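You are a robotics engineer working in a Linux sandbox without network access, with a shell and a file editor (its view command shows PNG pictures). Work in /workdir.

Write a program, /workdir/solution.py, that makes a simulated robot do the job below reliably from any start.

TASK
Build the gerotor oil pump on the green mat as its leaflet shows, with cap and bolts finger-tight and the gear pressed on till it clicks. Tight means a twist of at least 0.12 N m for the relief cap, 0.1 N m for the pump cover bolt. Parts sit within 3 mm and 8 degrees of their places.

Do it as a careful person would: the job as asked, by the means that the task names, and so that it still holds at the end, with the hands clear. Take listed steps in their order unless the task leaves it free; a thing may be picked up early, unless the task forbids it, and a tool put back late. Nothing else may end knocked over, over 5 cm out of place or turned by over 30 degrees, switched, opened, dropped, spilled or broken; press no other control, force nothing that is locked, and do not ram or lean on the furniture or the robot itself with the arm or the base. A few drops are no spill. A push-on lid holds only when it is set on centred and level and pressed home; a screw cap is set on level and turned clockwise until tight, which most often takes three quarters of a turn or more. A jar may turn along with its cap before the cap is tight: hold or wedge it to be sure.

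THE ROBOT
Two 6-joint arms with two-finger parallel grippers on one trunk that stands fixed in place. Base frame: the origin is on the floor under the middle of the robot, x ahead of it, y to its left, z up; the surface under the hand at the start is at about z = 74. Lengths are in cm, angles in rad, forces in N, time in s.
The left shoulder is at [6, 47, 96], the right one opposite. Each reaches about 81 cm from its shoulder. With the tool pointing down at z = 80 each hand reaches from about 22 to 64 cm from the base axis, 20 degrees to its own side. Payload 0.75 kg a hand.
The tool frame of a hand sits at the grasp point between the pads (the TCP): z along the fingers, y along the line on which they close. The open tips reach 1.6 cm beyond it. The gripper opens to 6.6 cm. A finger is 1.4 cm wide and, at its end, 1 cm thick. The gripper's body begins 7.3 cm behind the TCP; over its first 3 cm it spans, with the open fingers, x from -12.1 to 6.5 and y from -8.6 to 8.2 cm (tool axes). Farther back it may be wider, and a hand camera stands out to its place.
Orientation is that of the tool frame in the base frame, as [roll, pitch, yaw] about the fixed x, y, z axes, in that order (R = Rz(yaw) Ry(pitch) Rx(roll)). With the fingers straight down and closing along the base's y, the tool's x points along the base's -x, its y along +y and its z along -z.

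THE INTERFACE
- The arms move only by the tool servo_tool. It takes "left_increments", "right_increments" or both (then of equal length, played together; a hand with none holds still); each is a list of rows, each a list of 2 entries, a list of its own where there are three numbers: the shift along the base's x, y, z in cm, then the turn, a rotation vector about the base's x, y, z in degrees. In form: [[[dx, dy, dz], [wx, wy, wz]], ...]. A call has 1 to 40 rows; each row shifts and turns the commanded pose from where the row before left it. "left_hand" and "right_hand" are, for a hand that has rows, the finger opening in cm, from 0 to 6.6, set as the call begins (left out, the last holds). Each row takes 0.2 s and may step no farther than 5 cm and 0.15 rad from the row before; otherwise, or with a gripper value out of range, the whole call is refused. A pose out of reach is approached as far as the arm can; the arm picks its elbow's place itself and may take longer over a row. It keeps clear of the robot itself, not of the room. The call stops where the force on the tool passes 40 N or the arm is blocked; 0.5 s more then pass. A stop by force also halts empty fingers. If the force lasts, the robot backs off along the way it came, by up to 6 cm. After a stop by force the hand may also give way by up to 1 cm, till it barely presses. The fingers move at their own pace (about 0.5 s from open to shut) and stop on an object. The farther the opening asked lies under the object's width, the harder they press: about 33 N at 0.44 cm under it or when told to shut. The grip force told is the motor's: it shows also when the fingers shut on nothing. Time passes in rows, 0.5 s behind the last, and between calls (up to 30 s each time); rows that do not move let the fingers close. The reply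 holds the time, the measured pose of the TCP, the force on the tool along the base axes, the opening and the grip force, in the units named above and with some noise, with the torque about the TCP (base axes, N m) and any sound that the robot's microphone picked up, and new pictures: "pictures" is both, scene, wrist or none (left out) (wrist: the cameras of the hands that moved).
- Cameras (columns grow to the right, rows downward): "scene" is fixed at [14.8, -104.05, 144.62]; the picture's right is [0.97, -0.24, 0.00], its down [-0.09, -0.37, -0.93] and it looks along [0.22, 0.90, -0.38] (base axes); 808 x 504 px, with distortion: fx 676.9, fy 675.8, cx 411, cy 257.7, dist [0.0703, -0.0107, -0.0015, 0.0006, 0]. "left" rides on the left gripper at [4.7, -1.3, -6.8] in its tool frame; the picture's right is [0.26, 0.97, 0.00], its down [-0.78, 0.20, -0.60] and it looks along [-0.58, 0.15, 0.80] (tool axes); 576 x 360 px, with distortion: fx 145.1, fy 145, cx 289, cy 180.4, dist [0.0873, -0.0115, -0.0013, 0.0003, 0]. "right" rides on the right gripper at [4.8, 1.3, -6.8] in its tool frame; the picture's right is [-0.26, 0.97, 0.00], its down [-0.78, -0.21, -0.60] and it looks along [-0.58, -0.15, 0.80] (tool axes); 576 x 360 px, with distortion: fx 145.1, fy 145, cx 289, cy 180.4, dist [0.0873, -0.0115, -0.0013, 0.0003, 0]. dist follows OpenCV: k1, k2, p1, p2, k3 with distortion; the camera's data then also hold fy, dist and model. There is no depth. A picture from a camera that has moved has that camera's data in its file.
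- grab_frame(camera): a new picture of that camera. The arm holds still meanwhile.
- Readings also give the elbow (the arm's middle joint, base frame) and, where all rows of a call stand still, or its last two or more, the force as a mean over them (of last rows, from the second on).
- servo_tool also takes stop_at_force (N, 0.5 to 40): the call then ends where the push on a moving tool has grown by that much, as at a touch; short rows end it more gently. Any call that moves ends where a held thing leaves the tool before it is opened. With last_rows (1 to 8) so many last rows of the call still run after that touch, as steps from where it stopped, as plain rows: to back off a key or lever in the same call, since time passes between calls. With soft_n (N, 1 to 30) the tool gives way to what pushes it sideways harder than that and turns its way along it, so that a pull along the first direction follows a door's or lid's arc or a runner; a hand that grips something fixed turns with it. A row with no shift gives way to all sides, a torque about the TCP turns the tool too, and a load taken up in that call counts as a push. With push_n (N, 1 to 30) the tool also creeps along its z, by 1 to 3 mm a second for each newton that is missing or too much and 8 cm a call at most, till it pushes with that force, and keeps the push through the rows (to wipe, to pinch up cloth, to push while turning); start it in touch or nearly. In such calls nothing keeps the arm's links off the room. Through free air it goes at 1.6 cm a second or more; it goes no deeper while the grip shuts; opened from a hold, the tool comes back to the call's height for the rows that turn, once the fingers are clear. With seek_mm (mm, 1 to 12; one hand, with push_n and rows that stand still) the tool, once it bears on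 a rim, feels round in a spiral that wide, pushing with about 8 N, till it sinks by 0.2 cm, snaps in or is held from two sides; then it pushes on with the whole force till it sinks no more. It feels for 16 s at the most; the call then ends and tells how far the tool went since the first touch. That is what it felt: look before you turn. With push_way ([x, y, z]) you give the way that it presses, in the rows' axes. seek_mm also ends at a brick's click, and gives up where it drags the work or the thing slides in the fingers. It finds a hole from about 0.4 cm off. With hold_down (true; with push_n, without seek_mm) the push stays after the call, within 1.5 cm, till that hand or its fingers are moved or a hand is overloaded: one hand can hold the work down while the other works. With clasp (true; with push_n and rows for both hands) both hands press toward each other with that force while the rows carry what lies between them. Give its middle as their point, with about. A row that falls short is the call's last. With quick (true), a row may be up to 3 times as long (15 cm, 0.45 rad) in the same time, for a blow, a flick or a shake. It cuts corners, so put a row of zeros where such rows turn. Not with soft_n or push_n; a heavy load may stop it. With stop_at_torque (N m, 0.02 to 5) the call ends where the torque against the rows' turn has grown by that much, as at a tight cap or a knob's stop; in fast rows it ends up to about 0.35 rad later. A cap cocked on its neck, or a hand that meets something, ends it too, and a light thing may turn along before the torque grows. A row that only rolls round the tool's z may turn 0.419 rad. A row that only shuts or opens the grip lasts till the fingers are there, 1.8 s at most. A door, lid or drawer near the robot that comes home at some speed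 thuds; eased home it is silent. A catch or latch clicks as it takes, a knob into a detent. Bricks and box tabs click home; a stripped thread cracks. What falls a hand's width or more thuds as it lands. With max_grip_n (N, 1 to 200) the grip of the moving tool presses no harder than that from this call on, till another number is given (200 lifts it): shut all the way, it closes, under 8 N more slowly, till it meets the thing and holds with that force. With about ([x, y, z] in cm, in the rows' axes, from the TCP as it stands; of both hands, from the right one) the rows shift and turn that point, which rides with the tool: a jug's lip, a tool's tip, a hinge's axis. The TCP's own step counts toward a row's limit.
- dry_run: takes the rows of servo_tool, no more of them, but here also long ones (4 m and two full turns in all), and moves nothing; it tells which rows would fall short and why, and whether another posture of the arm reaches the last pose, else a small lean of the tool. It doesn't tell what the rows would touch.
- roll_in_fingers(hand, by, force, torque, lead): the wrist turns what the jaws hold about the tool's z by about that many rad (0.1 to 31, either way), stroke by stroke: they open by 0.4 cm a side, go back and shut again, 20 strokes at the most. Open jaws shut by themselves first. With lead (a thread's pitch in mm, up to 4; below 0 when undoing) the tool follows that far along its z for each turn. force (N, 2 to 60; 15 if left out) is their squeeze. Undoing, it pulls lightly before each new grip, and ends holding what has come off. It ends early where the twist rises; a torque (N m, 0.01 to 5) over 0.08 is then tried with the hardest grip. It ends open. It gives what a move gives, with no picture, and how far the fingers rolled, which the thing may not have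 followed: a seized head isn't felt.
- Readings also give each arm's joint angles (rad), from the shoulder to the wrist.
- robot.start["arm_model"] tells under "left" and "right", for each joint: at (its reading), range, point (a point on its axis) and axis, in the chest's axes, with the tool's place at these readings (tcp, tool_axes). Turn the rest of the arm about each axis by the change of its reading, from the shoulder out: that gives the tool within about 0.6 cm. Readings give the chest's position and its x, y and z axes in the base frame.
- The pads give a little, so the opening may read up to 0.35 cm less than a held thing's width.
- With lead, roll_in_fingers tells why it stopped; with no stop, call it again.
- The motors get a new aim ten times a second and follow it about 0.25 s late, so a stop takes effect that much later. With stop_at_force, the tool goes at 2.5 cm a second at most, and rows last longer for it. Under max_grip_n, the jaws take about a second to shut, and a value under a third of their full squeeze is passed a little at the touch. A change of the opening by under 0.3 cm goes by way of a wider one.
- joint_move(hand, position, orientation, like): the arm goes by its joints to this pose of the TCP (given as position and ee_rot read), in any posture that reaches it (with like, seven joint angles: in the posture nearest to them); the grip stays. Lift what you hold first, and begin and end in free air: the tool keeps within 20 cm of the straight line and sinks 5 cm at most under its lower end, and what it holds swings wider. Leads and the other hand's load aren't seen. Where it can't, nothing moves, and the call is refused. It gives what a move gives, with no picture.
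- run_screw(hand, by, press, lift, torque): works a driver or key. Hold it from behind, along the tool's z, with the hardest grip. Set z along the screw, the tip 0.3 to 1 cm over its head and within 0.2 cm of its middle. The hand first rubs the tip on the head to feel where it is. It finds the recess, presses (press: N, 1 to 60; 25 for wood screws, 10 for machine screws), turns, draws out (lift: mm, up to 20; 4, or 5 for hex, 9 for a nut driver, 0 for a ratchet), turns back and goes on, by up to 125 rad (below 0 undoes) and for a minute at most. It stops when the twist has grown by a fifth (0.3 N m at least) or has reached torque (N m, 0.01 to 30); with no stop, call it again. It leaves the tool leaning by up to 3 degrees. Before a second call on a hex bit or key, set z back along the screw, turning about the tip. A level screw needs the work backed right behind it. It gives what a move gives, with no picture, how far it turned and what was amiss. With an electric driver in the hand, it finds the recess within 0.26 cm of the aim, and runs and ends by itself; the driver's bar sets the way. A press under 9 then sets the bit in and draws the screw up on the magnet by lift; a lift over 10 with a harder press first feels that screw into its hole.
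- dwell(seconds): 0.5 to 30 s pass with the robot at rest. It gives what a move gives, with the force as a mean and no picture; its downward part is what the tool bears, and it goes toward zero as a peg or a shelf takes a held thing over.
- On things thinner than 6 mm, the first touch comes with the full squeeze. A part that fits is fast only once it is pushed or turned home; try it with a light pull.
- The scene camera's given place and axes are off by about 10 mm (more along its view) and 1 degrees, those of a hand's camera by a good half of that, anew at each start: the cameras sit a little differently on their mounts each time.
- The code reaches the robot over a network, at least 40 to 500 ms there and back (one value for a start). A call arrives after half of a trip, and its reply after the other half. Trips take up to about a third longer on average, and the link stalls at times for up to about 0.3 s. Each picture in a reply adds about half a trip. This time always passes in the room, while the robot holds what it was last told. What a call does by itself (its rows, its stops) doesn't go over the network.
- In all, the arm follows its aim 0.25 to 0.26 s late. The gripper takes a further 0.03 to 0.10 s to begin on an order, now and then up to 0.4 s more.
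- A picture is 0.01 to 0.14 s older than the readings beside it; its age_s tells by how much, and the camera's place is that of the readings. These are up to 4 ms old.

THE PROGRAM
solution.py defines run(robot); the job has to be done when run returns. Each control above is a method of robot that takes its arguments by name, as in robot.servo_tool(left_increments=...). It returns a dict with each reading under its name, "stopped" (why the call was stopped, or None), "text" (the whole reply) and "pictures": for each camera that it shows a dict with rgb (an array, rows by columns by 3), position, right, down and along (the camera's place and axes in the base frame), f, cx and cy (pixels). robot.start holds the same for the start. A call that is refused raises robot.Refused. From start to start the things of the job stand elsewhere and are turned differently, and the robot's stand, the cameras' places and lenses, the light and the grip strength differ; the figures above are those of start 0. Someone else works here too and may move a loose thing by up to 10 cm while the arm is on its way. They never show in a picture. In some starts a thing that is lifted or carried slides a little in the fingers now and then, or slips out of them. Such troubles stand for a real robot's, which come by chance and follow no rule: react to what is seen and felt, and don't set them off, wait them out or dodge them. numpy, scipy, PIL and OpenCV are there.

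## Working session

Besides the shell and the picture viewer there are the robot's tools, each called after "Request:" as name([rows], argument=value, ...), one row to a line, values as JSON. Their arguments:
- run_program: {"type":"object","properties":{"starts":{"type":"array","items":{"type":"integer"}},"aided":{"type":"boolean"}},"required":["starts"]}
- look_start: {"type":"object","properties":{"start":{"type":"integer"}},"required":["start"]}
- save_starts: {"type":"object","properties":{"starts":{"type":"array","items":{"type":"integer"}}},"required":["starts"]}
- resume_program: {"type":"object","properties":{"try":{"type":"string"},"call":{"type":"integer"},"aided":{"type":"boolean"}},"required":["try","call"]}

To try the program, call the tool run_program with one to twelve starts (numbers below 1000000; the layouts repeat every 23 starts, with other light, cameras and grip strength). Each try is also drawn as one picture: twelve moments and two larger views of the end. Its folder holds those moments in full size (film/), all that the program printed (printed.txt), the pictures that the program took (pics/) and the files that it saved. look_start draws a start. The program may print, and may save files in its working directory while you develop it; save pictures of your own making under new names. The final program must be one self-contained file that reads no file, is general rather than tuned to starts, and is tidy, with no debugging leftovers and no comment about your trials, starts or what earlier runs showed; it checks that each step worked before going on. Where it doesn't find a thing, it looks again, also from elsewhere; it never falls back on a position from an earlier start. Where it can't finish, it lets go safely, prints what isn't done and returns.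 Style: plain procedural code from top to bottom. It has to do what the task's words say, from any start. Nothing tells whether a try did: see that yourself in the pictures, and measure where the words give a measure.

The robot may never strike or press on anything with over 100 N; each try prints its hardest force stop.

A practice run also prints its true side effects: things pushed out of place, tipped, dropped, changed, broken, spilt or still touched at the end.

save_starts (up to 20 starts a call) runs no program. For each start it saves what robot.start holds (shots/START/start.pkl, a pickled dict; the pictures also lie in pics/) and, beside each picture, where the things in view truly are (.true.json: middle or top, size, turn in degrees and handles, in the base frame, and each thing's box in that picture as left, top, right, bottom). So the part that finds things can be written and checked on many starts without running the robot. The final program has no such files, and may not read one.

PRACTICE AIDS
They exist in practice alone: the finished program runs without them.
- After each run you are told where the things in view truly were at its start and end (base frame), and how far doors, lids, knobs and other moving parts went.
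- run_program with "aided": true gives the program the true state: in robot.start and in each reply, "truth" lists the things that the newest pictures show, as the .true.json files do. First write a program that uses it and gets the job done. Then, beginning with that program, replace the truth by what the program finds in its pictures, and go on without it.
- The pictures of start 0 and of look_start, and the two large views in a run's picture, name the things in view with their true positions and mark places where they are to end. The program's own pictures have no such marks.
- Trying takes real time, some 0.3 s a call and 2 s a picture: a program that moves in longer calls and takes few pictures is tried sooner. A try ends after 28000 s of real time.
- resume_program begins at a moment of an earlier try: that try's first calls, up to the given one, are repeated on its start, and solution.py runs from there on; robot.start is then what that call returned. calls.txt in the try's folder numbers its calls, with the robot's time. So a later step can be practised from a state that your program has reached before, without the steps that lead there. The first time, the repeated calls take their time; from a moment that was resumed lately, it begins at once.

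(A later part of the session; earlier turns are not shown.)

```bash
cd /workdir; cat src/s9z_run.py
```

```text
# ---------------------------------------------------------------- the steps of the leaflet

PITCH, FLAT = 0.125, np.pi / 3
# How far above its seat a part stands before it is screwed or pressed home.
PROUD = {"cap": 0.7, "bolt": 0.72, "gear": 0.3}


def home_of(name):
    return np.array(SEATS[name] if world["parent"][name] == "body" else RACK_HOLES[name][:3, 3])


def height_of(name):
    """How far a part stands above its seat or its hole in the rack."""
    return world["pose"][name][2, 3] - home_of(name)[2]


def stand_home(name, height, yaw, spin):
    """Takes a part to stand upright in its seat or hole, turned by about this yaw and no higher than it can."""
    proud = PROUD.get(kind_of(name), 0) * (world["parent"][name] == "body")
    pose = upright(*home_of(name) + UP * np.clip(height, 0, 1.1 * proud), yaw)
    set_node(name, world["parent"][name], pose, [0.03, 0.03, 0.03 + 0.08 * proud, 0.003, 0.003, spin])


def shows_home(view, name):
    """Whether a picture shows a part where it is believed to stand on the body or in the rack.
    Only its inner edges count, as the body's own outline looks like that of the cover or a rotor."""
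    if not measure(view, world["parent"][name]):
        return False
    share = paint_share(view, name, view["back"] @ relate(view["hand"], name)[0])
    if name == "plunger":
        return share > 0.06
    if not measure_turned(view, name) or share < 0.3 or lean_of(world["pose"][name]) > 0.15:
        return False
    pose, edges = view["back"] @ relate(view["hand"], name)[0], edges_of(view, name)
    score = fit_pose(view, pose, edges[np.hypot(edges[:, 0], edges[:, 1]) < 2.4], 1e4 * np.eye(6), pose, (1.5,))["score"]
    return score > 0.42 and -0.3 < height_of(name) < 0.3 + 1.5 * PROUD.get(kind_of(name), 0)


def check_home(name, slack=0.05):
    """Looks for a part in its seat or hole, give or take some slack, from where the hand is and then from elsewhere."""
    parent, pose, eyes = world["parent"][name], world["pose"][name], []
    for attempt in range(4):
        set_node(name, parent, pose, [slack, slack, 0.15 + slack, slack / 4, slack / 4, 0.06])
        if parent == "body":
            doubt("body", [0.15, 0.15, 0, 0, 0, 0.03])
        view = view_of(top_of(name), 11, eyes) if attempt else picture_by(world["working"])
        if view is not None and shows_home(view, name):
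            stand_home(name, height_of(name), yaw_of(world["pose"][name]), 0.02)
            return True
    return False


def regain(name):
    """After a mishap, finds the body again, and then the part: in its seat, in the rack or somewhere on the mat."""
    doubt("body", [0.3, 0.3, 0, 0, 0, 0.06])
    view = view_of(top_of("body"), 15)
    if view is None or "body" not in measure_all(view):
        inspect("body") if children_of("body") else place_body()
    if world["parent"][name] in HANDS or (world["parent"][name] is None and name not in world["astray"]):
        return
    last, proud = where(name), frame(UP * PROUD.get(kind_of(name), 0))
    homes = {"body": proud @ seats_of(name)[0], "rack": RACK_HOLES.get(name), world["parent"][name]: world["pose"][name]}
    for parent in ("body", "rack"):
        if homes.get(parent) is not None and length(gap(where(parent) @ homes[parent], last)[:2]) < 6:
            set_node(name, parent, homes[parent], np.zeros(6))
            if check_home(name, 0.2):
                return
    stand(name, upright(*last[:2, 3], MAT, yaw_of(last)), (1.0, 0.2))
    world["astray"].add(name)


def over_head(hand, name):
    """The tool straight over a part on the body, with the wrist's axis on the seat's, the fingers on two flats,
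    and the camera above the body, or one of its ears, as far as the wrist allows."""
    x, y, z = SEATS[name]
    tips = carry(where("body"), (x, y, z + height_of(name) + HOLDS[kind_of(name)][0]))
    bearing = from_shoulder(hand, tips)[1]
    outward = wrap(yaw_of(where("body")) + np.arctan2(y, x) - bearing, 2 * np.pi if x or y else np.pi)
    facing = bearing + np.clip(outward, -1.8, 1.8)
    return tool_pose(tips, facing + wrap(yaw_of(where(name)) - facing, FLAT)) @ frame((0.25, 0, 0))


def tip_height(hand):
    """How far the fingertips are above the body's foot."""
    return carry(relate("body", hand)[0], TIP)[2]


def reach_down(hand, name):
    call_on(hand)
    travel(hand, raised(hand, over_head(hand, name), 3.5), opening_for(name))
    expect(hand, "body", 0.15)
    move(hand, raised(hand, over_head(hand, name), 1.8), pace=1)
    expect(hand, "body", 0.03)
    settle(hand, raised(hand, over_head(hand, name), 1.8), tolerance=0.1)
    if lower(hand, over_head(hand, name)) > 0.3:
        raise RuntimeError(f"the fingers met something on their way to the {name}")


def take_hold(hand, name):
    """Shuts the fingers on a part that stands on the body. Tells whether they have it where they should."""
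    width = HOLDS[kind_of(name)][1]
    drive(hand, [pressing_aim(hand, 0)] * 3, 0)
    return width - 0.35 < world[hand]["opening"] < 1.12 * width


def release(hand, name):
    press(hand, 0)
    pause(hand, 3, opening_for(name))


def roll(hand, angle, pace=0.35, sink=0.0, **options):
    """Turns the wrist, counterclockwise from above, while the hand sinks by so much."""
    aim = world[hand]["aim"]
    change = ROLL * angle + np.linalg.solve(rates_at(hand), np.r_[-sink * UP, 0, 0, 0])
    return drive(hand, np.linspace(aim, aim + change, 2 + int(abs(angle) / pace))[1:], **options)


def twist_of(hand, reply):
    """The torque with which the hand turns clockwise."""
    return -float(np.dot(reply[hand + "_ft_torque"], world[hand]["read"][:3, 2]))


def tighten(hand):
    """Turns on in small steps. Tells whether the twist that the screw takes comes to well over finger-tight."""
    press(hand, 14)
    twists = []
    for step in range(16):
        twists.append(twist_of(hand, roll(hand, -0.03, 0.02)))
        if step > 2 and np.mean(twists[-4:]) > 0.27:
            return True
        if step > 6 and np.mean(twists[-5:]) < 0.14:
            return False
    return np.mean(twists[-8:]) > 0.2


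def stroke(hand, name):
    """Turns a cap or bolt that is in the fingers by two thirds of a turn, or till it is tight, and tells if it is.
    The hand presses down on it so that the body doesn't turn along. Fingertips that rub on the body prove nothing."""
    press(hand, 11)
    start = world[hand]["joints"][5]
    reply = roll(hand, -4 * FLAT, 0.105, 2 / 3 * PITCH, stop_at_torque=0.08)
    tight = (reply["stopped"] or twist_of(hand, reply) > 0.12) and tighten(hand) and tip_height(hand) > TOWER_TOP + 0.2
    height = height_of(name) + (world[hand]["joints"][5] - start) * PITCH / (2 * np.pi)
    stand_home(name, height, facing_of(where(hand)) - yaw_of(where("body")), 0.1)
    return tight


def note_miss(hand, name):
    """What a failed grip tells of a cap or bolt: the fingers were above its head, on its corners or on a bolt's flange."""
    tips, height, opening = tip_height(hand) - SEATS[name][2], height_of(name), world[hand]["opening"]
    if opening < 0.9:
        height = min(height, tips - shape_of(name)["bounds"][1, 2])
    elif opening < 1.75:
        height = max(height, tips - 0.15)
    stand_home(name, height, yaw_of(world["pose"][name]) + FLAT / 3, 0.15)


def screw_in(name):
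    hand, arm = world["main"], world[world["main"]]
    reach_down(hand, name)
    for _ in range(26):
        roll(hand, FLAT * np.floor((2.8 - arm["aim"][5]) / FLAT))
        gripped = take_hold(hand, name)
        tight = gripped and stroke(hand, name)
        if not gripped:
            note_miss(hand, name)
        release(hand, name)
        if tight:
            withdraw(hand)
            if check_home(name) and height_of(name) < 0.35:
                return
            raise RuntimeError(f"the {name} is stuck above its seat")
        roll(hand, joints_for(hand, over_head(hand, name))[5] - arm["aim"][5])
        doubt("body", [0.15, 0.15, 0, 0, 0, 0.05])
        if gripped and "body" in look(hand):
            settle(hand, over_head(hand, name), tolerance=0.12, level=0.12, tries=3)
        else:
            reach_down(hand, name)
    raise RuntimeError(f"the {name} did not come tight")


def skew_of(name):
    return wrap(yaw_of(world["pose"][name]), np.pi)


def true_up(name):
    """Turns the cover on the shaft till its holes stand over those of the body.
    It may turn as the fingers shut, so it is measured while they hold it."""
    hand = world["main"]
    for allowed in (0.035, 0.035, 0.05, 0.07, 0.09):
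        if abs(skew_of(name)) < allowed:
            return
        reach_down(hand, name)
        for _ in range(4 * take_hold(hand, name)):
            view = picture_by(hand)
            if not measure_turned(view, name) or name not in measure_all(view) or abs(skew_of(name)) < 0.015:
                break
            turn_joints(hand, -skew_of(name) * ROLL, free=False)
            stand_home(name, 0, yaw_of(world["pose"][name]) - skew_of(name), 0.02)
        release(hand, name)
        withdraw(hand)
        if not check_home(name):
            break
    raise RuntimeError(f"the {name} is not in line with the body")


def press_on(name):
    """Presses the gear down its shaft till it clicks."""
    hand = world["main"]
    reach_down(hand, name)
    if take_hold(hand, name):
        for force in (8, 13, 18, 18):
            press(hand, force)
    release(hand, name)
    withdraw(hand)
    if "snap" not in world["heard"] or not check_home(name):
        raise RuntimeError(f"the {name} did not click")


def fit(name):
    """Does one step of the leaflet, from whatever state an earlier attempt at it has left."""
    if world["parent"][name] != "body":
        if world["parent"][name] != world["main"]:
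            fetch(name)
        world["heard"] = ""
        seat = insert(name)
        let_go(world["main"], name, "body", frame(UP * PROUD.get(kind_of(name), 0)) @ seat)
        if not check_home(name):
            raise RuntimeError(f"the {name} is not seen in its seat")
    finish = {"cap": screw_in, "cover": true_up, "bolt": screw_in, "gear": press_on}.get(kind_of(name))
    if finish:
        finish(name)


def back_off(for_good=False):
    """After a mishap the hand lets go of anything that it isn't carrying and rises.
    It sets down what it carries, unless that is a part which can't stand and will be tried again."""
    hand = world["working"]
    if hand is None:
        return
    press(hand, 0)
    pause(hand, 3, None if children_of(hand) else max(2.5, world[hand]["opening"] + 0.8))
    withdraw(hand, (2, 7), 1.5)
    for name in children_of(hand):
        if for_good or can_stand(name) or hand != world["main"] or lying(where(name)):
            set_down(hand, name)


def persist(step, *arguments):
    """Tries a step till it works, a few times at most."""
    for attempt in range(9):
        try:
            if attempt:
                back_off()
                if step is fit:
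                    regain(*arguments)
                for name in world["astray"] & set(children_of(None)):
                    inspect(name)
            step(*arguments)
            return True
        except (RuntimeError, world["robot"].Refused) as trouble:
            print("Trouble:", trouble)
    return False


def run(robot):
    start_world(robot)
    steps = [("finding the kit", survey), ("choosing an arm", choose_arm), ("placing the body", place_body)]
    steps += [(f"fitting the {name}", fit, name) for name in SEATS]
    while steps and persist(*steps[0][1:]):
        steps.pop(0)
    if steps:
        persist(back_off, True)
    if world["working"] is not None:
        persist(park, world["working"])
    print("Not done: " + ", ".join(step[0] for step in steps) + "." if steps else "The pump is built.")
```

```bash
cd /workdir; cat src/s7_plan.py
```

```text
# ---------------------------------------------------------------- reach and room

REACH = 59.0
CORNERS = np.array([(x, side * y, z) for side in (-1, 1) for x, y, z in ((7, 2.8, -6.5), (-12.3, 3, -9.5), (0, 8.7, -7.2))])


def tilt_of(tools):
    return np.arccos(np.clip(-tools[..., 2, 2], -1, 1))


def awkwardness(hand, tools):
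    """A cost for each of any number of tool poses; endless where the arm can't go or the gripper meets the mat."""
    stretch, joints = postures(hand, tools)
    twist, pitch, roll = np.abs(joints[..., 3]), joints[..., 4], np.abs(joints[..., 5])
    lowest = tools[..., 2, 3] + (tools[..., 2, :3] @ CORNERS.T).min(-1)
    possible = (stretch < REACH) & (stretch > 24) & (pitch > 0.25) & (pitch < 2) & (twist < 1.9) & (roll < 2.4)
    possible &= (lowest > MAT + 0.8) & (joints[..., 1] < 1.18)
    cost = 2 * tilt_of(tools) + 0.4 * twist + 0.2 * roll + 2 * np.maximum(0, 0.6 - pitch) + 0.1 * np.maximum(0, stretch - 56)
    cost += 10 * np.maximum(0, joints[..., 1] - 1.1)
    return np.where(possible, cost, np.inf)


def raised(hand, tool, height):
    """The tool so much higher, and drawn toward the shoulder if it would be out of reach there."""
    tool = frame(UP * height) @ tool
    stretch, joints = postures(hand, tool)
    return frame(-1.1 * max(0.0, stretch - REACH - 0.4) * heading(-joints[0])) @ tool


def points_on(names):
    return np.vstack([np.zeros((0, 3))] + [carry(where(name), shape_of(name)["edges"][::3, :3]) for name in names])


def standing(skip=()):
    """The things that are known and not in a hand."""
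    return [name for name in THINGS if known(name) and name not in skip and world["parent"][name] not in HANDS]


def obstacles(skip=()):
    return np.vstack([world["walls"], points_on(standing(skip))])


def room_round(tool, boxes, points):
    """The least distance from boxes in the tool's frame to the points."""
    local = carry(inverse(tool), points)
    local = local[(np.abs(local - (-2, 0, -7)) < (14, 12, 17)).all(1), None]
    outside = np.maximum(np.maximum(boxes[:, :, 0] - local, local - boxes[:, :, 1]), 0)
    return np.sqrt((outside ** 2).sum(2).min(initial=81))


def best_of(hand, tools, costs, boxes, points, onward=None):
    """The cost and the index of the best of these tool poses, with heed to the room round the gripper,
    also on its way through any onward shifts."""
    costs, best = costs + awkwardness(hand, tools), (np.inf, None)
    for index in np.argsort(costs)[:150]:
        if costs[index] >= best[0]:
            break
        shifts = np.zeros((1, 3)) if onward is None else np.linspace(0, onward[index], 1 + int(np.ceil(length(onward[index]))))
        room = min(room_round(frame(shift) @ tools[index], boxes, points) for shift in shifts)
        cost = costs[index] + 0.5 / min(room + 1e-6, 2) - 0.25
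        if room > 0.25 and cost < best[0]:
            best = cost, index
    return best


def travel(hand, goal, opening=None):
    """Goes up, across and down to a pose in free air, no higher than it takes to clear everything on the way."""
    arm, start, points = world[hand], where(hand), obstacles()
    boxes = gripper_boxes(max(arm["opening"], opening or 0))
    for name in children_of(hand):
        outline = carry(world["pose"][name], shape_of(name)["edges"][:, :3])
        boxes = np.vstack([boxes, np.c_[outline.min(0), outline.max(0)][None]])
    ways = []
    for level in max(start[2, 3], goal[2, 3]) + np.arange(0, 14, 1.5):
        ends = [raised(hand, pose, level - pose[2, 3]) for pose in (start, goal)]
        joints = [joints_for(hand, pose) for pose in ends]
        if joints[0] is None or joints[1] is None:
            continue
        tools = np.array([forward(arm["chain"], step + arm["error"])[0] for step in np.linspace(*joints, 16)])
        lowest = tools[:, 2, 3] + (tools[:, None, 2, :3, None] * boxes).min(3).sum(2).min(1)
        room = min(lowest.min() - MAT, *(room_round(tool, boxes, points) for tool in tools))
        ways.append((room - 0.03 * level, level, ends))
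        if room > 1.5:
            break
    if not ways:
        raise RuntimeError(f"the {hand} arm has no way to go")
    _, level, ends = max(ways, key=lambda way: way[0])
    if level > start[2, 3] + 0.5:
        move(hand, ends[0], pace=1.5)
    if level > goal[2, 3] + 0.5:
        move(hand, ends[1], opening=opening)
    move(hand, goal, pace=2.5 if level <= goal[2, 3] + 0.5 else 1.5, opening=opening)


def side_of(hand):
    return 1 if hand == "left" else -1


def park(hand):
    travel(hand, tool_pose((24, 34 * side_of(hand), MAT + 30), -0.7 * side_of(hand)))


def call_on(hand):
    """Only one arm is over the mat at a time."""
    if world["working"] != hand:
        park(HANDS[hand == "left"])
        world["working"] = hand

# ---------------------------------------------------------------- grips and places

TILTS = np.array([0, 0.13, 0.25, 0.36, 0.47, 0.58, 0.69, 0.8])
# For each kind: the fingertips' height on it, its width there, the degrees between facings, and the cost of fitting it aslant.
HOLDS = {"outer rotor": (0.75, 5.5, 15, 12), "inner rotor": (2.1, 1.2, 15, 4), "plunger": (0.85, 1.2, 12, 5),
         "spring": (1.35, 1.1, 15, 4), "gear": (1.05, 2.18, 15, 4), "cap": (0.95, 2.17, 15, 6), "bolt": (0.6, 1.3, 60, 4),
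         "cover": (0.85, 2.76, 15, 4), "body": (1.6, 1.1, 0, 0)}
# Masses in kg, and the moment in kg cm, with that of the arm itself, that a shoulder lifts with some to spare.
MASSES, STRENGTH = {"body": 0.35, "outer rotor": 0.14, "inner rotor": 0.12, "gear": 0.12, "cover": 0.11}, 143.0


def lying(pose):
    return pose[2, 2] < 0.7


def grip_at(point, facing, tilt):
    return tool_pose(point + 0.35 * abs(np.sin(tilt)) * UP + 0.3 * np.sin(tilt) * heading(facing), facing, tilt)


def wall_grips():
    """The grips astride the body's wall in which the fingers keep clear of its ears, its ports and its tower."""
    hulls = [(ConvexHull(solid).equations, least) for opening, least in ((2.0, -0.1), (2.8, 0.0)) for solid in finger_solids(opening)]
    grips = [grip_at(heading(angle) * (3.43 + ECCENTRIC * np.cos(angle) / 2) + UP * HOLDS["body"][0], angle + side * np.pi / 2, tilt)
             for angle in np.radians([-149, -90, -31, *range(24, 65, 8), *range(116, 157, 8)]) for side in (-1, 1) for tilt in TILTS]
    bulk = SHAPES["body"]["bulk"][SHAPES["body"]["bulk"][:, 2] > 1.5]
    return np.array([grip for grip in grips if all((carry(inverse(grip), bulk) @ planes[:, :3].T + planes[:, 3]).max(1).min() > least
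                                                   for planes, least in hulls)])


WALL_GRIPS = wall_grips()


def grips_of(name, pose):
    """The tool's poses, in the part's own frame, for all grips on a part that rests as this pose does."""
    height, _, step, _ = HOLDS[kind_of(name)]
    if name == "body":
        return WALL_GRIPS
    if lying(pose):
        above = np.arctan2(pose[2, 1], pose[2, 0])
        ways = [(above + np.pi * (side > 0), side * (lean_of(pose) - tilt)) for side in (-1, 1) for tilt in TILTS]
    else:
        ways = [(facing, tilt) for facing in np.radians(range(0, 360, step)) for tilt in TILTS]
    grips = np.array([grip_at(UP * height, facing, tilt) for facing, tilt in ways])
    tools = pose @ grips
    lowest = tools[:, 2, 3] + tools[:, 2, :3] @ TIP - 0.5 * np.abs(tools[:, 2, 0])
    grips[:, :3, 3] += np.maximum(0, MAT + 0.15 - lowest)[:, None] * pose[2, :3]
    return grips


def opening_for(name):
    return min(WIDE, HOLDS[kind_of(name)][1] + 1.4)


def drags_for(hand, name, tools):
    """How far a part has to be drawn toward the shoulder before that is strong enough to lift it with each of these grips."""
    shoulder = world[hand]["chain"]["points"][1, :2]
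    wrist, tips = (np.linalg.norm(tools[..., :2, 3] - back * tools[..., :2, 2] - shoulder, axis=-1) for back in (WRIST, 0))
    elbow = ARM / 2 * np.sin(postures(hand, tools)[1][..., 1] + 0.2)
    moment = 1.17 * elbow + 1.14 * wrist + 0.53 * tips + MASSES.get(name, 0) * from_shoulder(hand, where(name)[:3, 3])[0]
    return (moment - STRENGTH) / 2.4


def inward(hand, name):
    return -heading(from_shoulder(hand, where(name)[:3, 3])[1])


def free_run(hand, name):
    """How far a part can be drawn over the mat toward the shoulder without meeting another."""
    steps = np.arange(0, 13, 0.5)
    places = np.array([frame(step * inward(hand, name)) @ where(name) for step in steps])
    room = clearances(name, places, obstacles([name] + children_of(name)))
    return steps[np.cumprod(room > min(1.2, room[0] - 0.01)).sum() - 1] * (world["parent"][name] is None)


def lane_of(hand, name, least=1):
    """Points on a part all along the way that it has to be drawn before it can be lifted."""
    tools = where(name) @ grips_of(name, where(name))
    drag = drags_for(hand, name, tools)[np.isfinite(awkwardness(hand, tools))].min(initial=12)
    return np.vstack([points_on([name]) + step * inward(hand, name) for step in np.arange(0, max(drag + 1, least))])


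def widened(points, margin):
    return np.vstack([points] + [points + margin * heading(angle) for angle in np.arange(8) * np.pi / 4])


def loose_near(points, distance, skip):
    """The loose parts within a level distance of any of the points, the nearest first."""
    gaps = {name: clearances(name, where(name)[None], points)[0] for name in children_of(None) if name in SEATS and name != skip}
    return [name for name in sorted(gaps, key=gaps.get) if gaps[name] < distance]


def best_grip(hand, name, grips, costs):
    """The cost and the index of the best grip on a part. Grips beside the cap's flats, or like failed ones, count as worse."""
    tools = where(name) @ grips
    drags, run = drags_for(hand, name, tools), free_run(hand, name)
    costs = costs + 0.25 * np.maximum(0, drags + 1) + np.where(drags < run + 2.5, np.maximum(0, drags - run), np.inf)
    if name == "cap" and not lying(where(name)):
        costs = costs + 8 * np.abs(wrap(facing_of(grips), np.pi / 3))
    for failed in world["failed"]:
        costs = costs + 1.0 * (np.linalg.norm((tools - failed) * (1, 1, 1, 0.2), axis=(1, 2)) < 0.7)
    points = obstacles([name] + children_of(name) + [world["parent"][name]])
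    onward = np.clip(drags, 0, run)[:, None] * inward(hand, name)
    return best_of(hand, tools, costs, gripper_boxes(opening_for(name)), points, onward)


def pump_at(site):
    """Points on the finished pump."""
    return carry(site, np.vstack([shape_of(name)["edges"][::5, :3] + seat for name, seat in {"body": 0, **SEATS}.items()]))


def hemmed_in(site):
    """The loose parts that neither hand would get at, on account of the finished pump at this site."""
    def free(name, points):
        tools, boxes = where(name) @ grips_of(name, where(name)), gripper_boxes(opening_for(name)) + (-0.3, 0.3)
        return any(best_of(hand, tools, 0, boxes, points)[1] is not None for hand in HANDS)
    fixed = obstacles(["body"] + [name for name in SEATS if name not in RACK_HOLES])
    return [name for name in children_of(None)
            if name in SEATS and not free(name, np.vstack([fixed, pump_at(site)])) and free(name, fixed)]


def seats_of(name):
    """The poses on the body, as it is believed to be, in which a part may end up."""
    x, y, z = SEATS[name]
    yaws = np.arange(18) * np.pi / 9
    if name == "inner rotor":
        yaws = 1.25 * yaw_of(world["pose"]["outer rotor"]) + np.arange(4) * np.pi / 2
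    if name == "cover":
        yaws = (0, np.pi)
    return np.array([upright(x, y, z, yaw) for yaw in yaws])


def fitting_costs(name, grips):
    """How awkward it is for the main hand to fit a part with each of these grips."""
    cost = HOLDS[kind_of(name)][3] * tilt_of(grips)
    if world["parent"].get("outer rotor") != "body" and name != "outer rotor":
        return cost
    return cost + awkwardness(world["main"], (where("body") @ seats_of(name))[:, None] @ grips).min(0)


def headroom(points):
    """How far points on the mat lie from the leaflet at the height of the gripper's body."""
    return cKDTree(world["walls"][np.abs(world["walls"][:, 2] - MAT - 15) < 2, :2]).query(points)[0]


def site_costs(hand, places):
    """How ill a hand can work from straight above on a body at each of these places."""
    points = (places @ np.array([[*SEATS[name], 1] for name in ("cap", "bolt 1", "bolt 2", "gear")]).T)[:, :2].transpose(0, 2, 1)
    far = np.linalg.norm(points - world[hand]["chain"]["points"][1, :2], axis=2)
    free = headroom(points).min(1)
    cost = 0.25 * np.maximum(0, far.max(1) - 53) + 0.2 * np.maximum(0, 34 - far.min(1)) + 0.3 * np.maximum(0, 16 - free)
    return np.where((far.max(1) < 57) & (far.min(1) > 26) & (free > 13.5), cost, 12 + far.max(1) / 4)


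def place_costs(name, places):
    """What it would still take to fit a part that rested, in like manner, at each of these places."""
    hand = world["main"]
    if name == "body":
        return site_costs(hand, places)
    grips = grips_of(name, places[0])
    costs = np.min([awkwardness(hand, places @ grip) + cost for grip, cost in zip(grips, fitting_costs(name, grips))], axis=0)
    costs += 0.3 * np.maximum(0, 18 - headroom(places[:, :2, 3]))
    return np.minimum(costs, 12 + np.linalg.norm(places[:, :2, 3] - world[hand]["chain"]["points"][1, :2], axis=1) / 4)


def footprints(name, places):
    outline = shape_of(name)["edges"][:, :3] @ places[0, :3, :3].T
    outline = outline[np.argmax(outline[:, :2] @ ring(1, count=20).T, axis=0)] @ places[0, :3, :3]
    return (places[:, :2, :3] @ np.vstack([outline, outline / 2]).T + places[:, :2, 3:]).transpose(0, 2, 1)


def clearances(name, places, points):
    return cKDTree(points[:, :2]).query(footprints(name, places))[0].min(1)


def mat_places(name, rest):
    """A grid of places wholly on the green mat for a part that rests like this pose."""
    pose, half = world["mat"]
    steps = [np.linspace(-size, size, int(size / 0.9)) for size in half]
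    spots = np.array([pose @ frame((x, y, 0)) for x in steps[0] for y in steps[1]])
    turns = np.array([upright(0, 0, rest[2, 3] - MAT, yaw) @ frame(axes=rest) for yaw in np.arange(12) * np.pi / 6])
    places = (spots[:, None] @ turns).reshape(-1, 4, 4)
    inside = np.abs((footprints(name, places) - pose[:2, 3]) @ pose[:2, :2]) < half - (1.5 if name == "body" else 0.5)
    return places[inside.all((1, 2))]


def can_stand(name):
    return kind_of(name) not in ("bolt", "inner rotor")


def free_places(name, keep_clear=np.zeros((0, 3))):
    """Places on the mat with room for a part, upright or as it lies, each with what it would cost to go on from there."""
    pose, others = where(name), np.vstack([points_on(standing([name] + children_of(name))), keep_clear])
    rests = [upright(0, 0, MAT)] * can_stand(name)
    if lying(pose) or (not rests and world["parent"][name] in HANDS):
        rests.append(frame(UP * (MAT - points_on([name])[:, 2].min())) @ pose)
    found, costs, least = [np.zeros((0, 4, 4))], [np.zeros(0)], 2.6 if name == "body" else 1.7
    for rest in rests:
        places = mat_places(name, rest)
        room = clearances(name, places, others)
        places, room = places[room > least], room[room > least]
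        if len(places):
            found.append(places)
            costs.append(place_costs(name, places) + 2.5 / np.minimum(room, 6) + 3 * np.maximum(0, 2.6 - room))
    places = np.concatenate(found)
    return places, np.concatenate(costs) + 0.015 * np.linalg.norm(places[:, :3, 3] - pose[:3, 3], axis=1)


def best_place(hand, name, grip, places, costs):
    return best_of(hand, places @ grip, costs, gripper_boxes(opening_for(name)), obstacles([name] + children_of(name)))


def best_shift(name, keep_clear=np.zeros((0, 3))):
    """(cost, hand, grip, place) for the best way to set a part down elsewhere."""
    (places, costs), grips, best = free_places(name, keep_clear), grips_of(name, where(name)), (np.inf, None, None, None)
    for hand in HANDS:
        onward = np.array([(awkwardness(hand, places @ grip) + costs).min(initial=np.inf) if possible else np.inf
                           for grip, possible in zip(grips, np.isfinite(awkwardness(hand, where(name) @ grips)))])
        for _ in range(4):
            cost, index = best_grip(hand, name, grips, onward)
            if index is None or cost >= best[0]:
                break
            rest_cost, place = best_place(hand, name, grips[index], places, costs)
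            cost += rest_cost - onward[index] + 0.5 * (hand != world["main"])
            if cost < best[0]:
                best = cost, hand, grips[index], places[place]
            onward[index] = np.inf
    return best


def best_site(hand, bother=1.5):
    """(cost, place, parts in the way) for where this hand had best build the pump, if it is such a bother to move the body."""
    places = np.concatenate([where("body")[None], mat_places("body", upright(0, 0, MAT))])
    elsewhere = np.arange(len(places)) > 0
    needed = np.where(elsewhere, 2.7, 2.0)
    costs = site_costs(hand, places) + np.where(clearances("body", places, points_on(["rack"])) > needed, 0, np.inf)
    loose = [name for name in standing(["body", "rack"]) if world["parent"][name] is None]
    blocked = np.array([clearances("body", places, points_on([name])) < needed for name in loose]).reshape(len(loose), len(places))
    costs += 1.5 * blocked.sum(0) + bother * elsewhere
    best = np.argmin(costs)
    return costs[best], places[best], [name for name, hit in zip(loose, blocked[:, best]) if hit]


def choose_arm():
    """The arm that builds the pump is the one that gets best at the rack, the parts and a site for the body."""
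    costs = {}
    for hand in HANDS:
        costs[hand] = best_site(hand)[0]
        for name in SEATS:
            grips = grips_of(name, where(name))
            cost = (awkwardness(hand, where(name) @ grips) + HOLDS[kind_of(name)][3] * tilt_of(grips)).min()
            costs[hand] += min(cost, 30 if name in RACK_HOLES else 3)
    world["main"] = min(HANDS, key=costs.get)
```

```bash
cd /workdir; cat src/s8_find.py
```

```text
# ---------------------------------------------------------------- finding things

TOP_CELL = 0.2
GREEN, GREY, BRASS, RED = range(4)
PAINTS = {"cap": BRASS, "plunger": BRASS, "bolt": BRASS, "spring": RED}
# The turn in degrees after which a kind looks the same, and how it may lie when it has fallen over: lean and roll.
PERIODS = {"outer rotor": 72, "inner rotor": 90, "cover": 180, "cap": 60, "bolt": 60, "gear": 15, "plunger": 1, "spring": 1}
FALLEN = {"plunger": [(90, 0)], "spring": [(90, 0)], "cap": [(90, 30)], "bolt": [(73, 0), (102, 30)],
          "inner rotor": [(90, 45), (103, 45)]}
SURVEY = [((36, 15, 20), 0.0), ((49, 18, 19), 0.0), ((56, 21, 19), 0.33)]


def picture_by(hand):
    return hand_view(hand, pause(hand, pictures="wrist")["pictures"][hand])


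def measure_all(view):
    """The things that a picture shows where they are believed to be."""
    names = sorted(filter(known, THINGS), key=lambda name: -prominence(view, name))
    found = [name for name in names if measure(view, name)]
    return found + [name for name in names if name not in found and set(children_of(name)) & set(found) and measure(view, name)]


def look(hand):
    return measure_all(picture_by(hand))


def paint_of(name):
    return PAINTS.get(kind_of(name), GREY)


def ramp(value, low, high):
    return np.clip((value - low) / (high - low), 0, 1)


def hues(colours):
    """The logarithms of red over green and of blue over green."""
    return np.log((np.maximum(colours[..., ::2], 0) + 4.0) / (np.maximum(colours[..., 1:2], 0) + 4.0))


def colour_cast(pictures):
    """The hues that grey has in a camera."""
    colours = np.vstack([picture["rgb"][:150:3, ::3].reshape(-1, 3) for picture in pictures])
    found, cast = hues(colours[(colours.min(1) > 60) & (colours.max(1) < 245)]), np.zeros(2)
    for _ in range(5):
        cast = np.median(found[np.linalg.norm(found - cast, axis=1) < 0.2], axis=0)
    return cast


def painted(view):
    """For each pixel, how much it looks like the green mat, grey metal, brass and the red spring."""
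    if "paint" not in view:
        red, blue = (hues(view["tone"]) - world[view["hand"]]["cast"]).transpose(2, 0, 1)
        ruddy = ramp(red + 0.35 * np.minimum(blue, 0), 0.15, 0.35)
        brass = ramp(blue, -0.2, -0.45) * ramp(red, -0.12, -0.02) * (1 - ruddy)
        grey = ramp(red, -0.21, -0.11) * (1 - np.maximum(brass, ruddy))
        view["paint"] = np.float32(np.dstack([ramp(red, -0.12, -0.2) * ramp(blue, 0.06, 0.0), grey, brass, ruddy]))
    return view["paint"]


def disc(size):
    return cv2.getStructuringElement(cv2.MORPH_ELLIPSE, (size, size))


def from_above(view, centre, half):
    """The picture's paints laid out on a level square just over the mat, with the cells that are in clear sight,
    those that show the green mat, and those within its outline."""
    camera = where(view["hand"]) @ inverse(view["back"])
    steps = np.arange(-half, half, TOP_CELL)
    x, y = np.meshgrid(centre[0] + steps, centre[1] + steps)
    grid = np.dstack([x, y, np.full_like(x, MAT + 1)])
    points = carry(inverse(camera), grid)
    pixels = project(view, points)
    seen = in_sight(view, points, pixels) & (np.linalg.norm(points, axis=2) < 14 + 1.1 * (camera[2, 3] - MAT))
    seen = cv2.erode(seen.astype(np.float32), disc(5))
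    paint = sample(painted(view), pixels, cv2.INTER_LINEAR)
    _, patches, sizes, _ = cv2.connectedComponentsWithStats(cv2.erode(np.uint8(paint[..., GREEN] * seen > 0.5), disc(3)))
    green, within = (patches > 0) & (sizes[patches, cv2.CC_STAT_AREA] > 12 / TOP_CELL ** 2), np.zeros_like(seen)
    if green.any():
        cv2.fillConvexPoly(within, cv2.convexHull(cv2.findNonZero(np.uint8(green))), 1)
    return {"grid": grid, "eye": camera[:3, 3], "paint": paint, "seen": seen, "green": green, "within": within}


def cells_of(top, name, pose):
    """The cells of a view from above that a thing covers."""
    rays = carry(pose, shape_of(name)["bulk"]) - top["eye"]
    spots = top["eye"] + rays * np.minimum((MAT + 1 - top["eye"][2]) / np.minimum(rays[:, 2:], -1e-3), 3)
    return np.rint((spots - top["grid"][0, 0])[:, :2] / TOP_CELL).astype(int)


def likeness(top, signed, name, pose, reach=7):
    """How well a thing's silhouette, shifted by some cells, covers its paint and no more; and the pose so shifted.
    The signed cells are 1 on its paint, -1 on any other, and 0 where that can't be told."""
    cells = cells_of(top, name, pose)
    low = cells.min(0) - 6
    mask = np.zeros((cells.max(0) + 7 - low)[::-1], np.float32)
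    mask[cells[:, 1] - low[1], cells[:, 0] - low[0]] = 1
    mask = cv2.morphologyEx(mask, cv2.MORPH_CLOSE, disc(3))
    band = cv2.dilate(mask, disc(9)) - cv2.dilate(mask, disc(3))
    window = cv2.warpAffine(signed, np.c_[np.eye(2), reach - low], (mask.shape[1] + 2 * reach, mask.shape[0] + 2 * reach))
    pattern = (mask / mask.sum() - band / band.sum()) / 2
    agree, told = (cv2.matchTemplate(*pair, cv2.TM_CCORR) for pair in ((window, pattern), (np.abs(window), np.abs(pattern))))
    _, score, _, shift = cv2.minMaxLoc(agree / (0.25 + 0.75 * told))
    return score, frame((*(np.array(shift) - reach) * TOP_CELL, 0)) @ pose


def rests_of(name, fallen):
    """For each way in which a thing may rest on the mat, poses with its middle, or the rack's spring, over the origin."""
    kind, rests = kind_of(name), []
    ways = [(0, 0)] * can_stand(name) + FALLEN.get(kind, []) * fallen
    for lean, roll in np.radians(ways):
        axes = turn((0, lean, 0)) @ turn(UP * roll)
        middle = RACK_HOLES["spring"][:3, 3] if name == "rack" else axes @ shape_of(name)["bulk"].mean(0)
        rest = frame((-middle[0], -middle[1], MAT - (shape_of(name)["edges"][:, :3] @ axes[2]).min()), axes)
        period, step = (360, 15) if lean else (PERIODS.get(kind, 360), 3 if name == "rack" else 9)
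        rests.append([upright(0, 0, 0, yaw) @ rest for yaw in np.radians(np.arange(0, period, step))])
    return rests


def guesses_for(view, name, near, radius, fallen):
    """(likeness, pose) for the patches of a thing's paint that look the most like it, the best first."""
    top = from_above(view, near, radius + 8)
    free = np.ones_like(top["seen"])
    for other in THINGS:
        if known(other) and other not in [name] + children_of(name) and paint_of(other) == paint_of(name):
            cells = np.clip(cells_of(top, other, where(other)), 0, len(free) - 1)
            free[cells[:, 1], cells[:, 0]] = 0
    margin = 1 if paint_of(name) == GREY else 61 if fallen else 21
    shown = top["seen"] * cv2.erode(free, disc(5)) * cv2.dilate(top["within"], np.ones((margin, margin), np.uint8))
    signed = (2 * top["paint"][..., paint_of(name)] - 1) * shown
    beacon = "spring" if name == "rack" else name
    size = np.ptp(shape_of(beacon)["bulk"][:, :2], axis=0).min() / TOP_CELL
    paint = top["paint"][..., paint_of(beacon)] * shown
    peaks = cv2.GaussianBlur(paint, (0, 0), 0.35 * size) - 0.7 * cv2.GaussianBlur(paint, (0, 0), 0.8 * size)
    likely = (np.linalg.norm(top["grid"][..., :2] - near[:2], axis=2) < radius) & (peaks > 0.06)
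    rows, columns = np.nonzero(likely & (peaks == cv2.dilate(peaks, disc(9))))
    guesses, rests = [], rests_of(name, fallen)
    for index in np.argsort(-peaks[rows, columns])[:6]:
        place = frame((*top["grid"][rows[index], columns[index], :2], 0))
        for way in rests:
            guesses += sorted((likeness(top, signed, name, place @ rest) for rest in way), key=lambda guess: -guess[0])[:5]
    return sorted((guess for guess in guesses if guess[0] > 0.45), key=lambda guess: -guess[0])[:5 + 5 * len(rests)]


def suppose(name, pose):
    """Takes a thing that has just been spotted to be at about this pose."""
    stand(name, pose, (5, 0.2), 0.002 if can_stand(name) else 0.1)
    if name == "rack":
        for part, hole in RACK_HOLES.items():
            set_node(part, "rack", hole, [0.08, 0.08, 0.03, 0.003, 0.003, 0.05])


def paint_share(view, name, pose):
    """How much of a thing's upper part, at a pose in the camera, has the thing's paint."""
    bulk = shape_of(name)["bulk"]
    points = carry(pose, bulk[bulk[:, 2] > bulk[:, 2].max() - 0.3] * (0.7, 0.7, 1))
    pixels = project(view, points)
    return float(np.mean(sample(painted(view), pixels, cv2.INTER_LINEAR)[:, paint_of(name)] * in_sight(view, points, pixels)))


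def spot(view, name, near, radius, fallen=False):
    """Looks for a loose thing afresh, by its paint and its edges. Gives (merit, pose) for all finds, the best first."""
    before, finds = {"pose": dict(world["pose"]), "parent": dict(world["parent"]), "spread": world["spread"].copy()}, []
    for like, pose in guesses_for(view, name, near, radius, fallen):
        suppose(name, pose)
        fit = match(view, name, 3)
        if name == "rack":
            shares = [paint_share(view, part, fit["pose"] @ RACK_HOLES[part]) for part in ("spring", "bolt 1", "bolt 2")]
            like = min(shares[0], np.mean(shares[1:]))
        finds += [(0.4 * like + 0.6 * fit["score"], pose)] * bool(fit["strain"] < 20 and like > 0.33)
    world.update(before)
    return sorted((find for find in finds if find[0] > 0.62), key=lambda find: -find[0])


def adopt(view, name, finds):
    """Believes the first of the finds in a picture, and tells whether there is one."""
    for _, pose in finds[:1]:
        suppose(name, pose)
        measure(view, name, 3)
        measure(view, name, 3)
    return bool(finds)


def measure_among(view, name, steps, handicaps=0):
    """Like measure, for a part that may have made any one of these steps in its own frame."""
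    scores = []
    for step in steps:
        displace(name, step)
        scores.append(match(view, name)["score"])
        displace(name, inverse(step))
    step = steps[np.argmax(np.subtract(scores, handicaps))]
    displace(name, step)
    if measure(view, name):
        return True
    displace(name, inverse(step))
    return False


def measure_turned(view, name):
    """Like measure, for a part that may have turned about its axis by any amount."""
    period = np.radians(PERIODS[kind_of(name)])
    count = int(period * shape_of(name)["bounds"][1, 0] / 0.5) + 1
    doubt(name, [0, 0, 0, 0, 0, 0.1])
    return measure_among(view, name, [upright(0, 0, 0, yaw) for yaw in wrap(np.arange(count) * period / count, period)])


def dense_span(values):
    counts, steps = np.histogram(values, np.arange(values.min(), values.max() + 1, 0.5))
    return steps[np.flatnonzero(counts > 0.1 * counts.max())[[0, -1]]] + (0, 0.5)


def outline_mat(greens):
    """Takes the green mat's outline from the points seen on it, and fences off the leaflet behind it and the next mat."""
    pose, rack = upright(0, 0, MAT, yaw_of(where("rack"))), where("rack")[:3, 3]
    low, high = np.transpose([dense_span(values) for values in carry(inverse(pose), greens).T[:2]])
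    pose, half = pose @ frame((*(low + high) / 2, 0)), (high - low) / 2
    back = -np.sign(carry(inverse(pose), rack)[1])
    profile = [(0.7, z) for z in range(9)] + [(1.3 + 0.725 * z, 8 + z) for z in range(27)]
    leaflet = [(x, back * (half[1] + y), z) for x in np.arange(-40, 40, 1.5) for y, z in profile]
    profile = [(5, z) for z in range(8)] + [(x, 8.2) for x in np.arange(5, 25, 1.5)]
    other_kit = [(half[0] + x, y, z) for y in np.arange(-half[1], half[1], 1.5) for x, z in profile]
    world["mat"], world["walls"] = (pose, half), carry(pose, leaflet + other_kit)


def survey_poses(hand, aside=0.0):
    sign = side_of(hand)
    return [tool_pose((x, sign * y, MAT + z), sign * (aside - 0.15), tilt) for (x, y, z), tilt in SURVEY]


def green_points(view):
    top = from_above(view, where(view["hand"])[:3, 3], 34)
    return top["eye"] + (top["grid"][top["green"]][::7] - top["eye"]) * (1 + 1 / (top["eye"][2] - MAT - 1))


def review(views):
    """Goes through the pictures again, starting from the best guess so far, as the filter errs after large corrections."""
    joints = {hand: world[hand]["joints"] for hand in HANDS}
    for hand in HANDS:
        doubt_arm(hand)
    for name in children_of(None):
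        suppose(name, upright(*where(name)[:2, 3], MAT, yaw_of(where(name))))
    for view in views:
        world[view["hand"]]["joints"] = view["joints"]
        set_node(view["hand"] + " play", view["hand"] + " joints", np.eye(4), PLAY)
        view["things"] = [name for name in view["things"] if measure(view, name, 5)]
        view["green"] = green_points(view) if view["things"] else np.zeros((0, 3))
    for hand in HANDS:
        world[hand]["joints"] = joints[hand]
        set_node(hand + " play", hand + " joints", np.eye(4), PLAY)


def take_stock(view):
    """The things that a picture shows, known ones and new ones."""
    things = measure_all(view)
    if things or not any(known(name) and prominence(view, name) > 2 for name in THINGS):
        for name in THINGS:
            if not known(name) and name not in RACK_HOLES and (paint_of(name) == GREY or known("rack")):
                things += [name] * adopt(view, name, spot(view, name, where(view["hand"])[:3, 3], 30))
    return things


def survey():
    """Both hands calibrate their cameras and look over the mat until the whole kit is known."""
    views = []
    for hand in HANDS:
        aim_here(hand)
    for aside in (0.0, -0.6, 0.5):
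        for hand in HANDS[::1 if world["working"] == "left" else -1]:
            call_on(hand)
            poses, pictures = survey_poses(hand, aside), [world["robot"].start["pictures"][hand]]
            if not aside:
                for pose in poses[::-1]:
                    move(hand, pose, opening=WIDE)
                    pictures.append(pause(hand, pictures="wrist")["pictures"][hand])
                world[hand]["mount"] = find_mount(pictures, world[hand]["mount"], world[hand]["opening"])[0]
                world[hand]["cast"] = colour_cast(pictures)
            for pose in poses:
                move(hand, pose)
                views.append(picture_by(hand))
                views[-1]["things"] = take_stock(views[-1])
                review(views)
        if all(map(known, THINGS)) and all(sum(view["hand"] == hand for view in views if view["things"]) > 1 for hand in HANDS):
            return outline_mat(np.vstack([view["green"] for view in views]))
    raise RuntimeError("not found: " + (", ".join(name for name in THINGS if not known(name)) or "the kit, by one hand"))


def sights_from(eyes, point):
    """The directions from a point to any number of eyes."""
    rays = np.reshape(eyes, (-1, 3)) - point
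    return rays / np.linalg.norm(rays, axis=1, keepdims=True)





def view_over(hand, point, distance, eyes):
    """(cost, pose) for a hand to have a point in clear sight from this far, from another side than earlier eyes."""
    turns = np.array([0, -0.4, 0.4, -0.8, 0.8, -1.3, 1.3, -1.8, 1.8])
    sight = frame(TIP - (4.75 - 0.26 * distance, 0, 0.97 * distance - 6.75))
    tools = np.array([tool_pose(point, facing, tilt) @ sight for facing in from_shoulder(hand, point)[1] + turns for tilt in TILTS])
    alike = sights_from((tools @ world[hand]["mount"])[:, :3, 3], point) @ sights_from(eyes, point).T
    costs = np.repeat(0.5 * np.abs(turns), len(TILTS)) + 6 * ramp(alike, 0.85, 1).sum(1)
    cost, index = best_of(hand, tools, costs, gripper_boxes(WIDE) + (-0.7, 0.7), obstacles())
    return cost, None if index is None else tools[index]


def view_of(point, distance, eyes=None):
    """A picture of a point, by the main hand unless that is free and the other gets there much better; or None.
    The camera's place is added to the earlier eyes."""
    main, eyes = world["main"], [] if eyes is None else eyes
    views = [(*view_over(hand, point, distance, eyes), hand) for hand in ([main] if children_of(main) else HANDS)]
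    _, pose, hand = min(views, key=lambda view: view[0] + 2.5 * (view[2] != world["working"]))
    if pose is None:
        return None
    call_on(hand)
    travel(hand, pose, None if children_of(hand) else WIDE)
    eyes.append((where(hand) @ world[hand]["mount"])[:3, 3])
    return picture_by(hand)


def top_of(name):
    return np.r_[where(name)[:2, 3], points_on([name] + children_of(name))[:, 2].max()]


def look_for(name, point, distance, eyes):
    """A picture of a point from this far, and the finds of a loose part round about it."""
    view = view_of(point, distance, eyes)
    if view is None:
        return None, []
    for other in THINGS:
        if other not in [name] + children_of(name):
            measure(view, other)
    return view, spot(view, name, point, max(12, distance), True)


def rests_alike(name, pose, other, within):
    middle, cosine = shape_of(name)["bulk"].mean(0), pose[:3, 2] @ other[:3, 2]
    reversible = name in ("plunger", "spring", "cap")
    return length(carry(pose, middle) - carry(other, middle)) < within and (abs(cosine) if reversible else cosine) > 0.85


def confirm(name, expected):
    """Tells whether close looks show a loose part in an expected pose, or else alike in two pictures from different sides."""
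    eyes, earlier = [], []
    for distance in (12, 14, 17, 14):
        view, finds = look_for(name, top_of(name), distance, eyes)
        agreed = [(merit + other_merit, pose) for merit, pose in finds for other_merit, other in earlier
                  if rests_alike(name, pose, other, 0.8)]
        agreed += [find for find in finds for pose in expected if rests_alike(name, find[1], pose, 1.5)]
        if adopt(view, name, sorted(agreed, key=lambda find: -find[0])):
            return True
        earlier += finds
        if not adopt(view, name, finds) and not earlier and len(eyes) > 1:
            break
    return False


def inspect(name):
    """Takes a close look at a loose part. If it isn't there, looks round about and then over the whole mat."""
    mat, half = world["mat"]
    sweep = [carry(mat, (x * half[0], y * half[1], 0)) for x, y in ((0.5, 0.5), (0.5, -0.5), (-0.5, -0.5), (-0.5, 0.5))]
    points, eyes = [np.r_[where(name)[:2, 3], MAT]] * 3 + sweep, []
    found = confirm(name, [where(name)] * (name not in world["astray"]))
    while not found:
        world["astray"].add(name)
        if not points:
            raise RuntimeError(f"the {name} was not found")
        view, finds = look_for(name, points.pop(0), 25, eyes)
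        found = adopt(view, name, finds) and confirm(name, [])
    world["astray"].discard(name)
```

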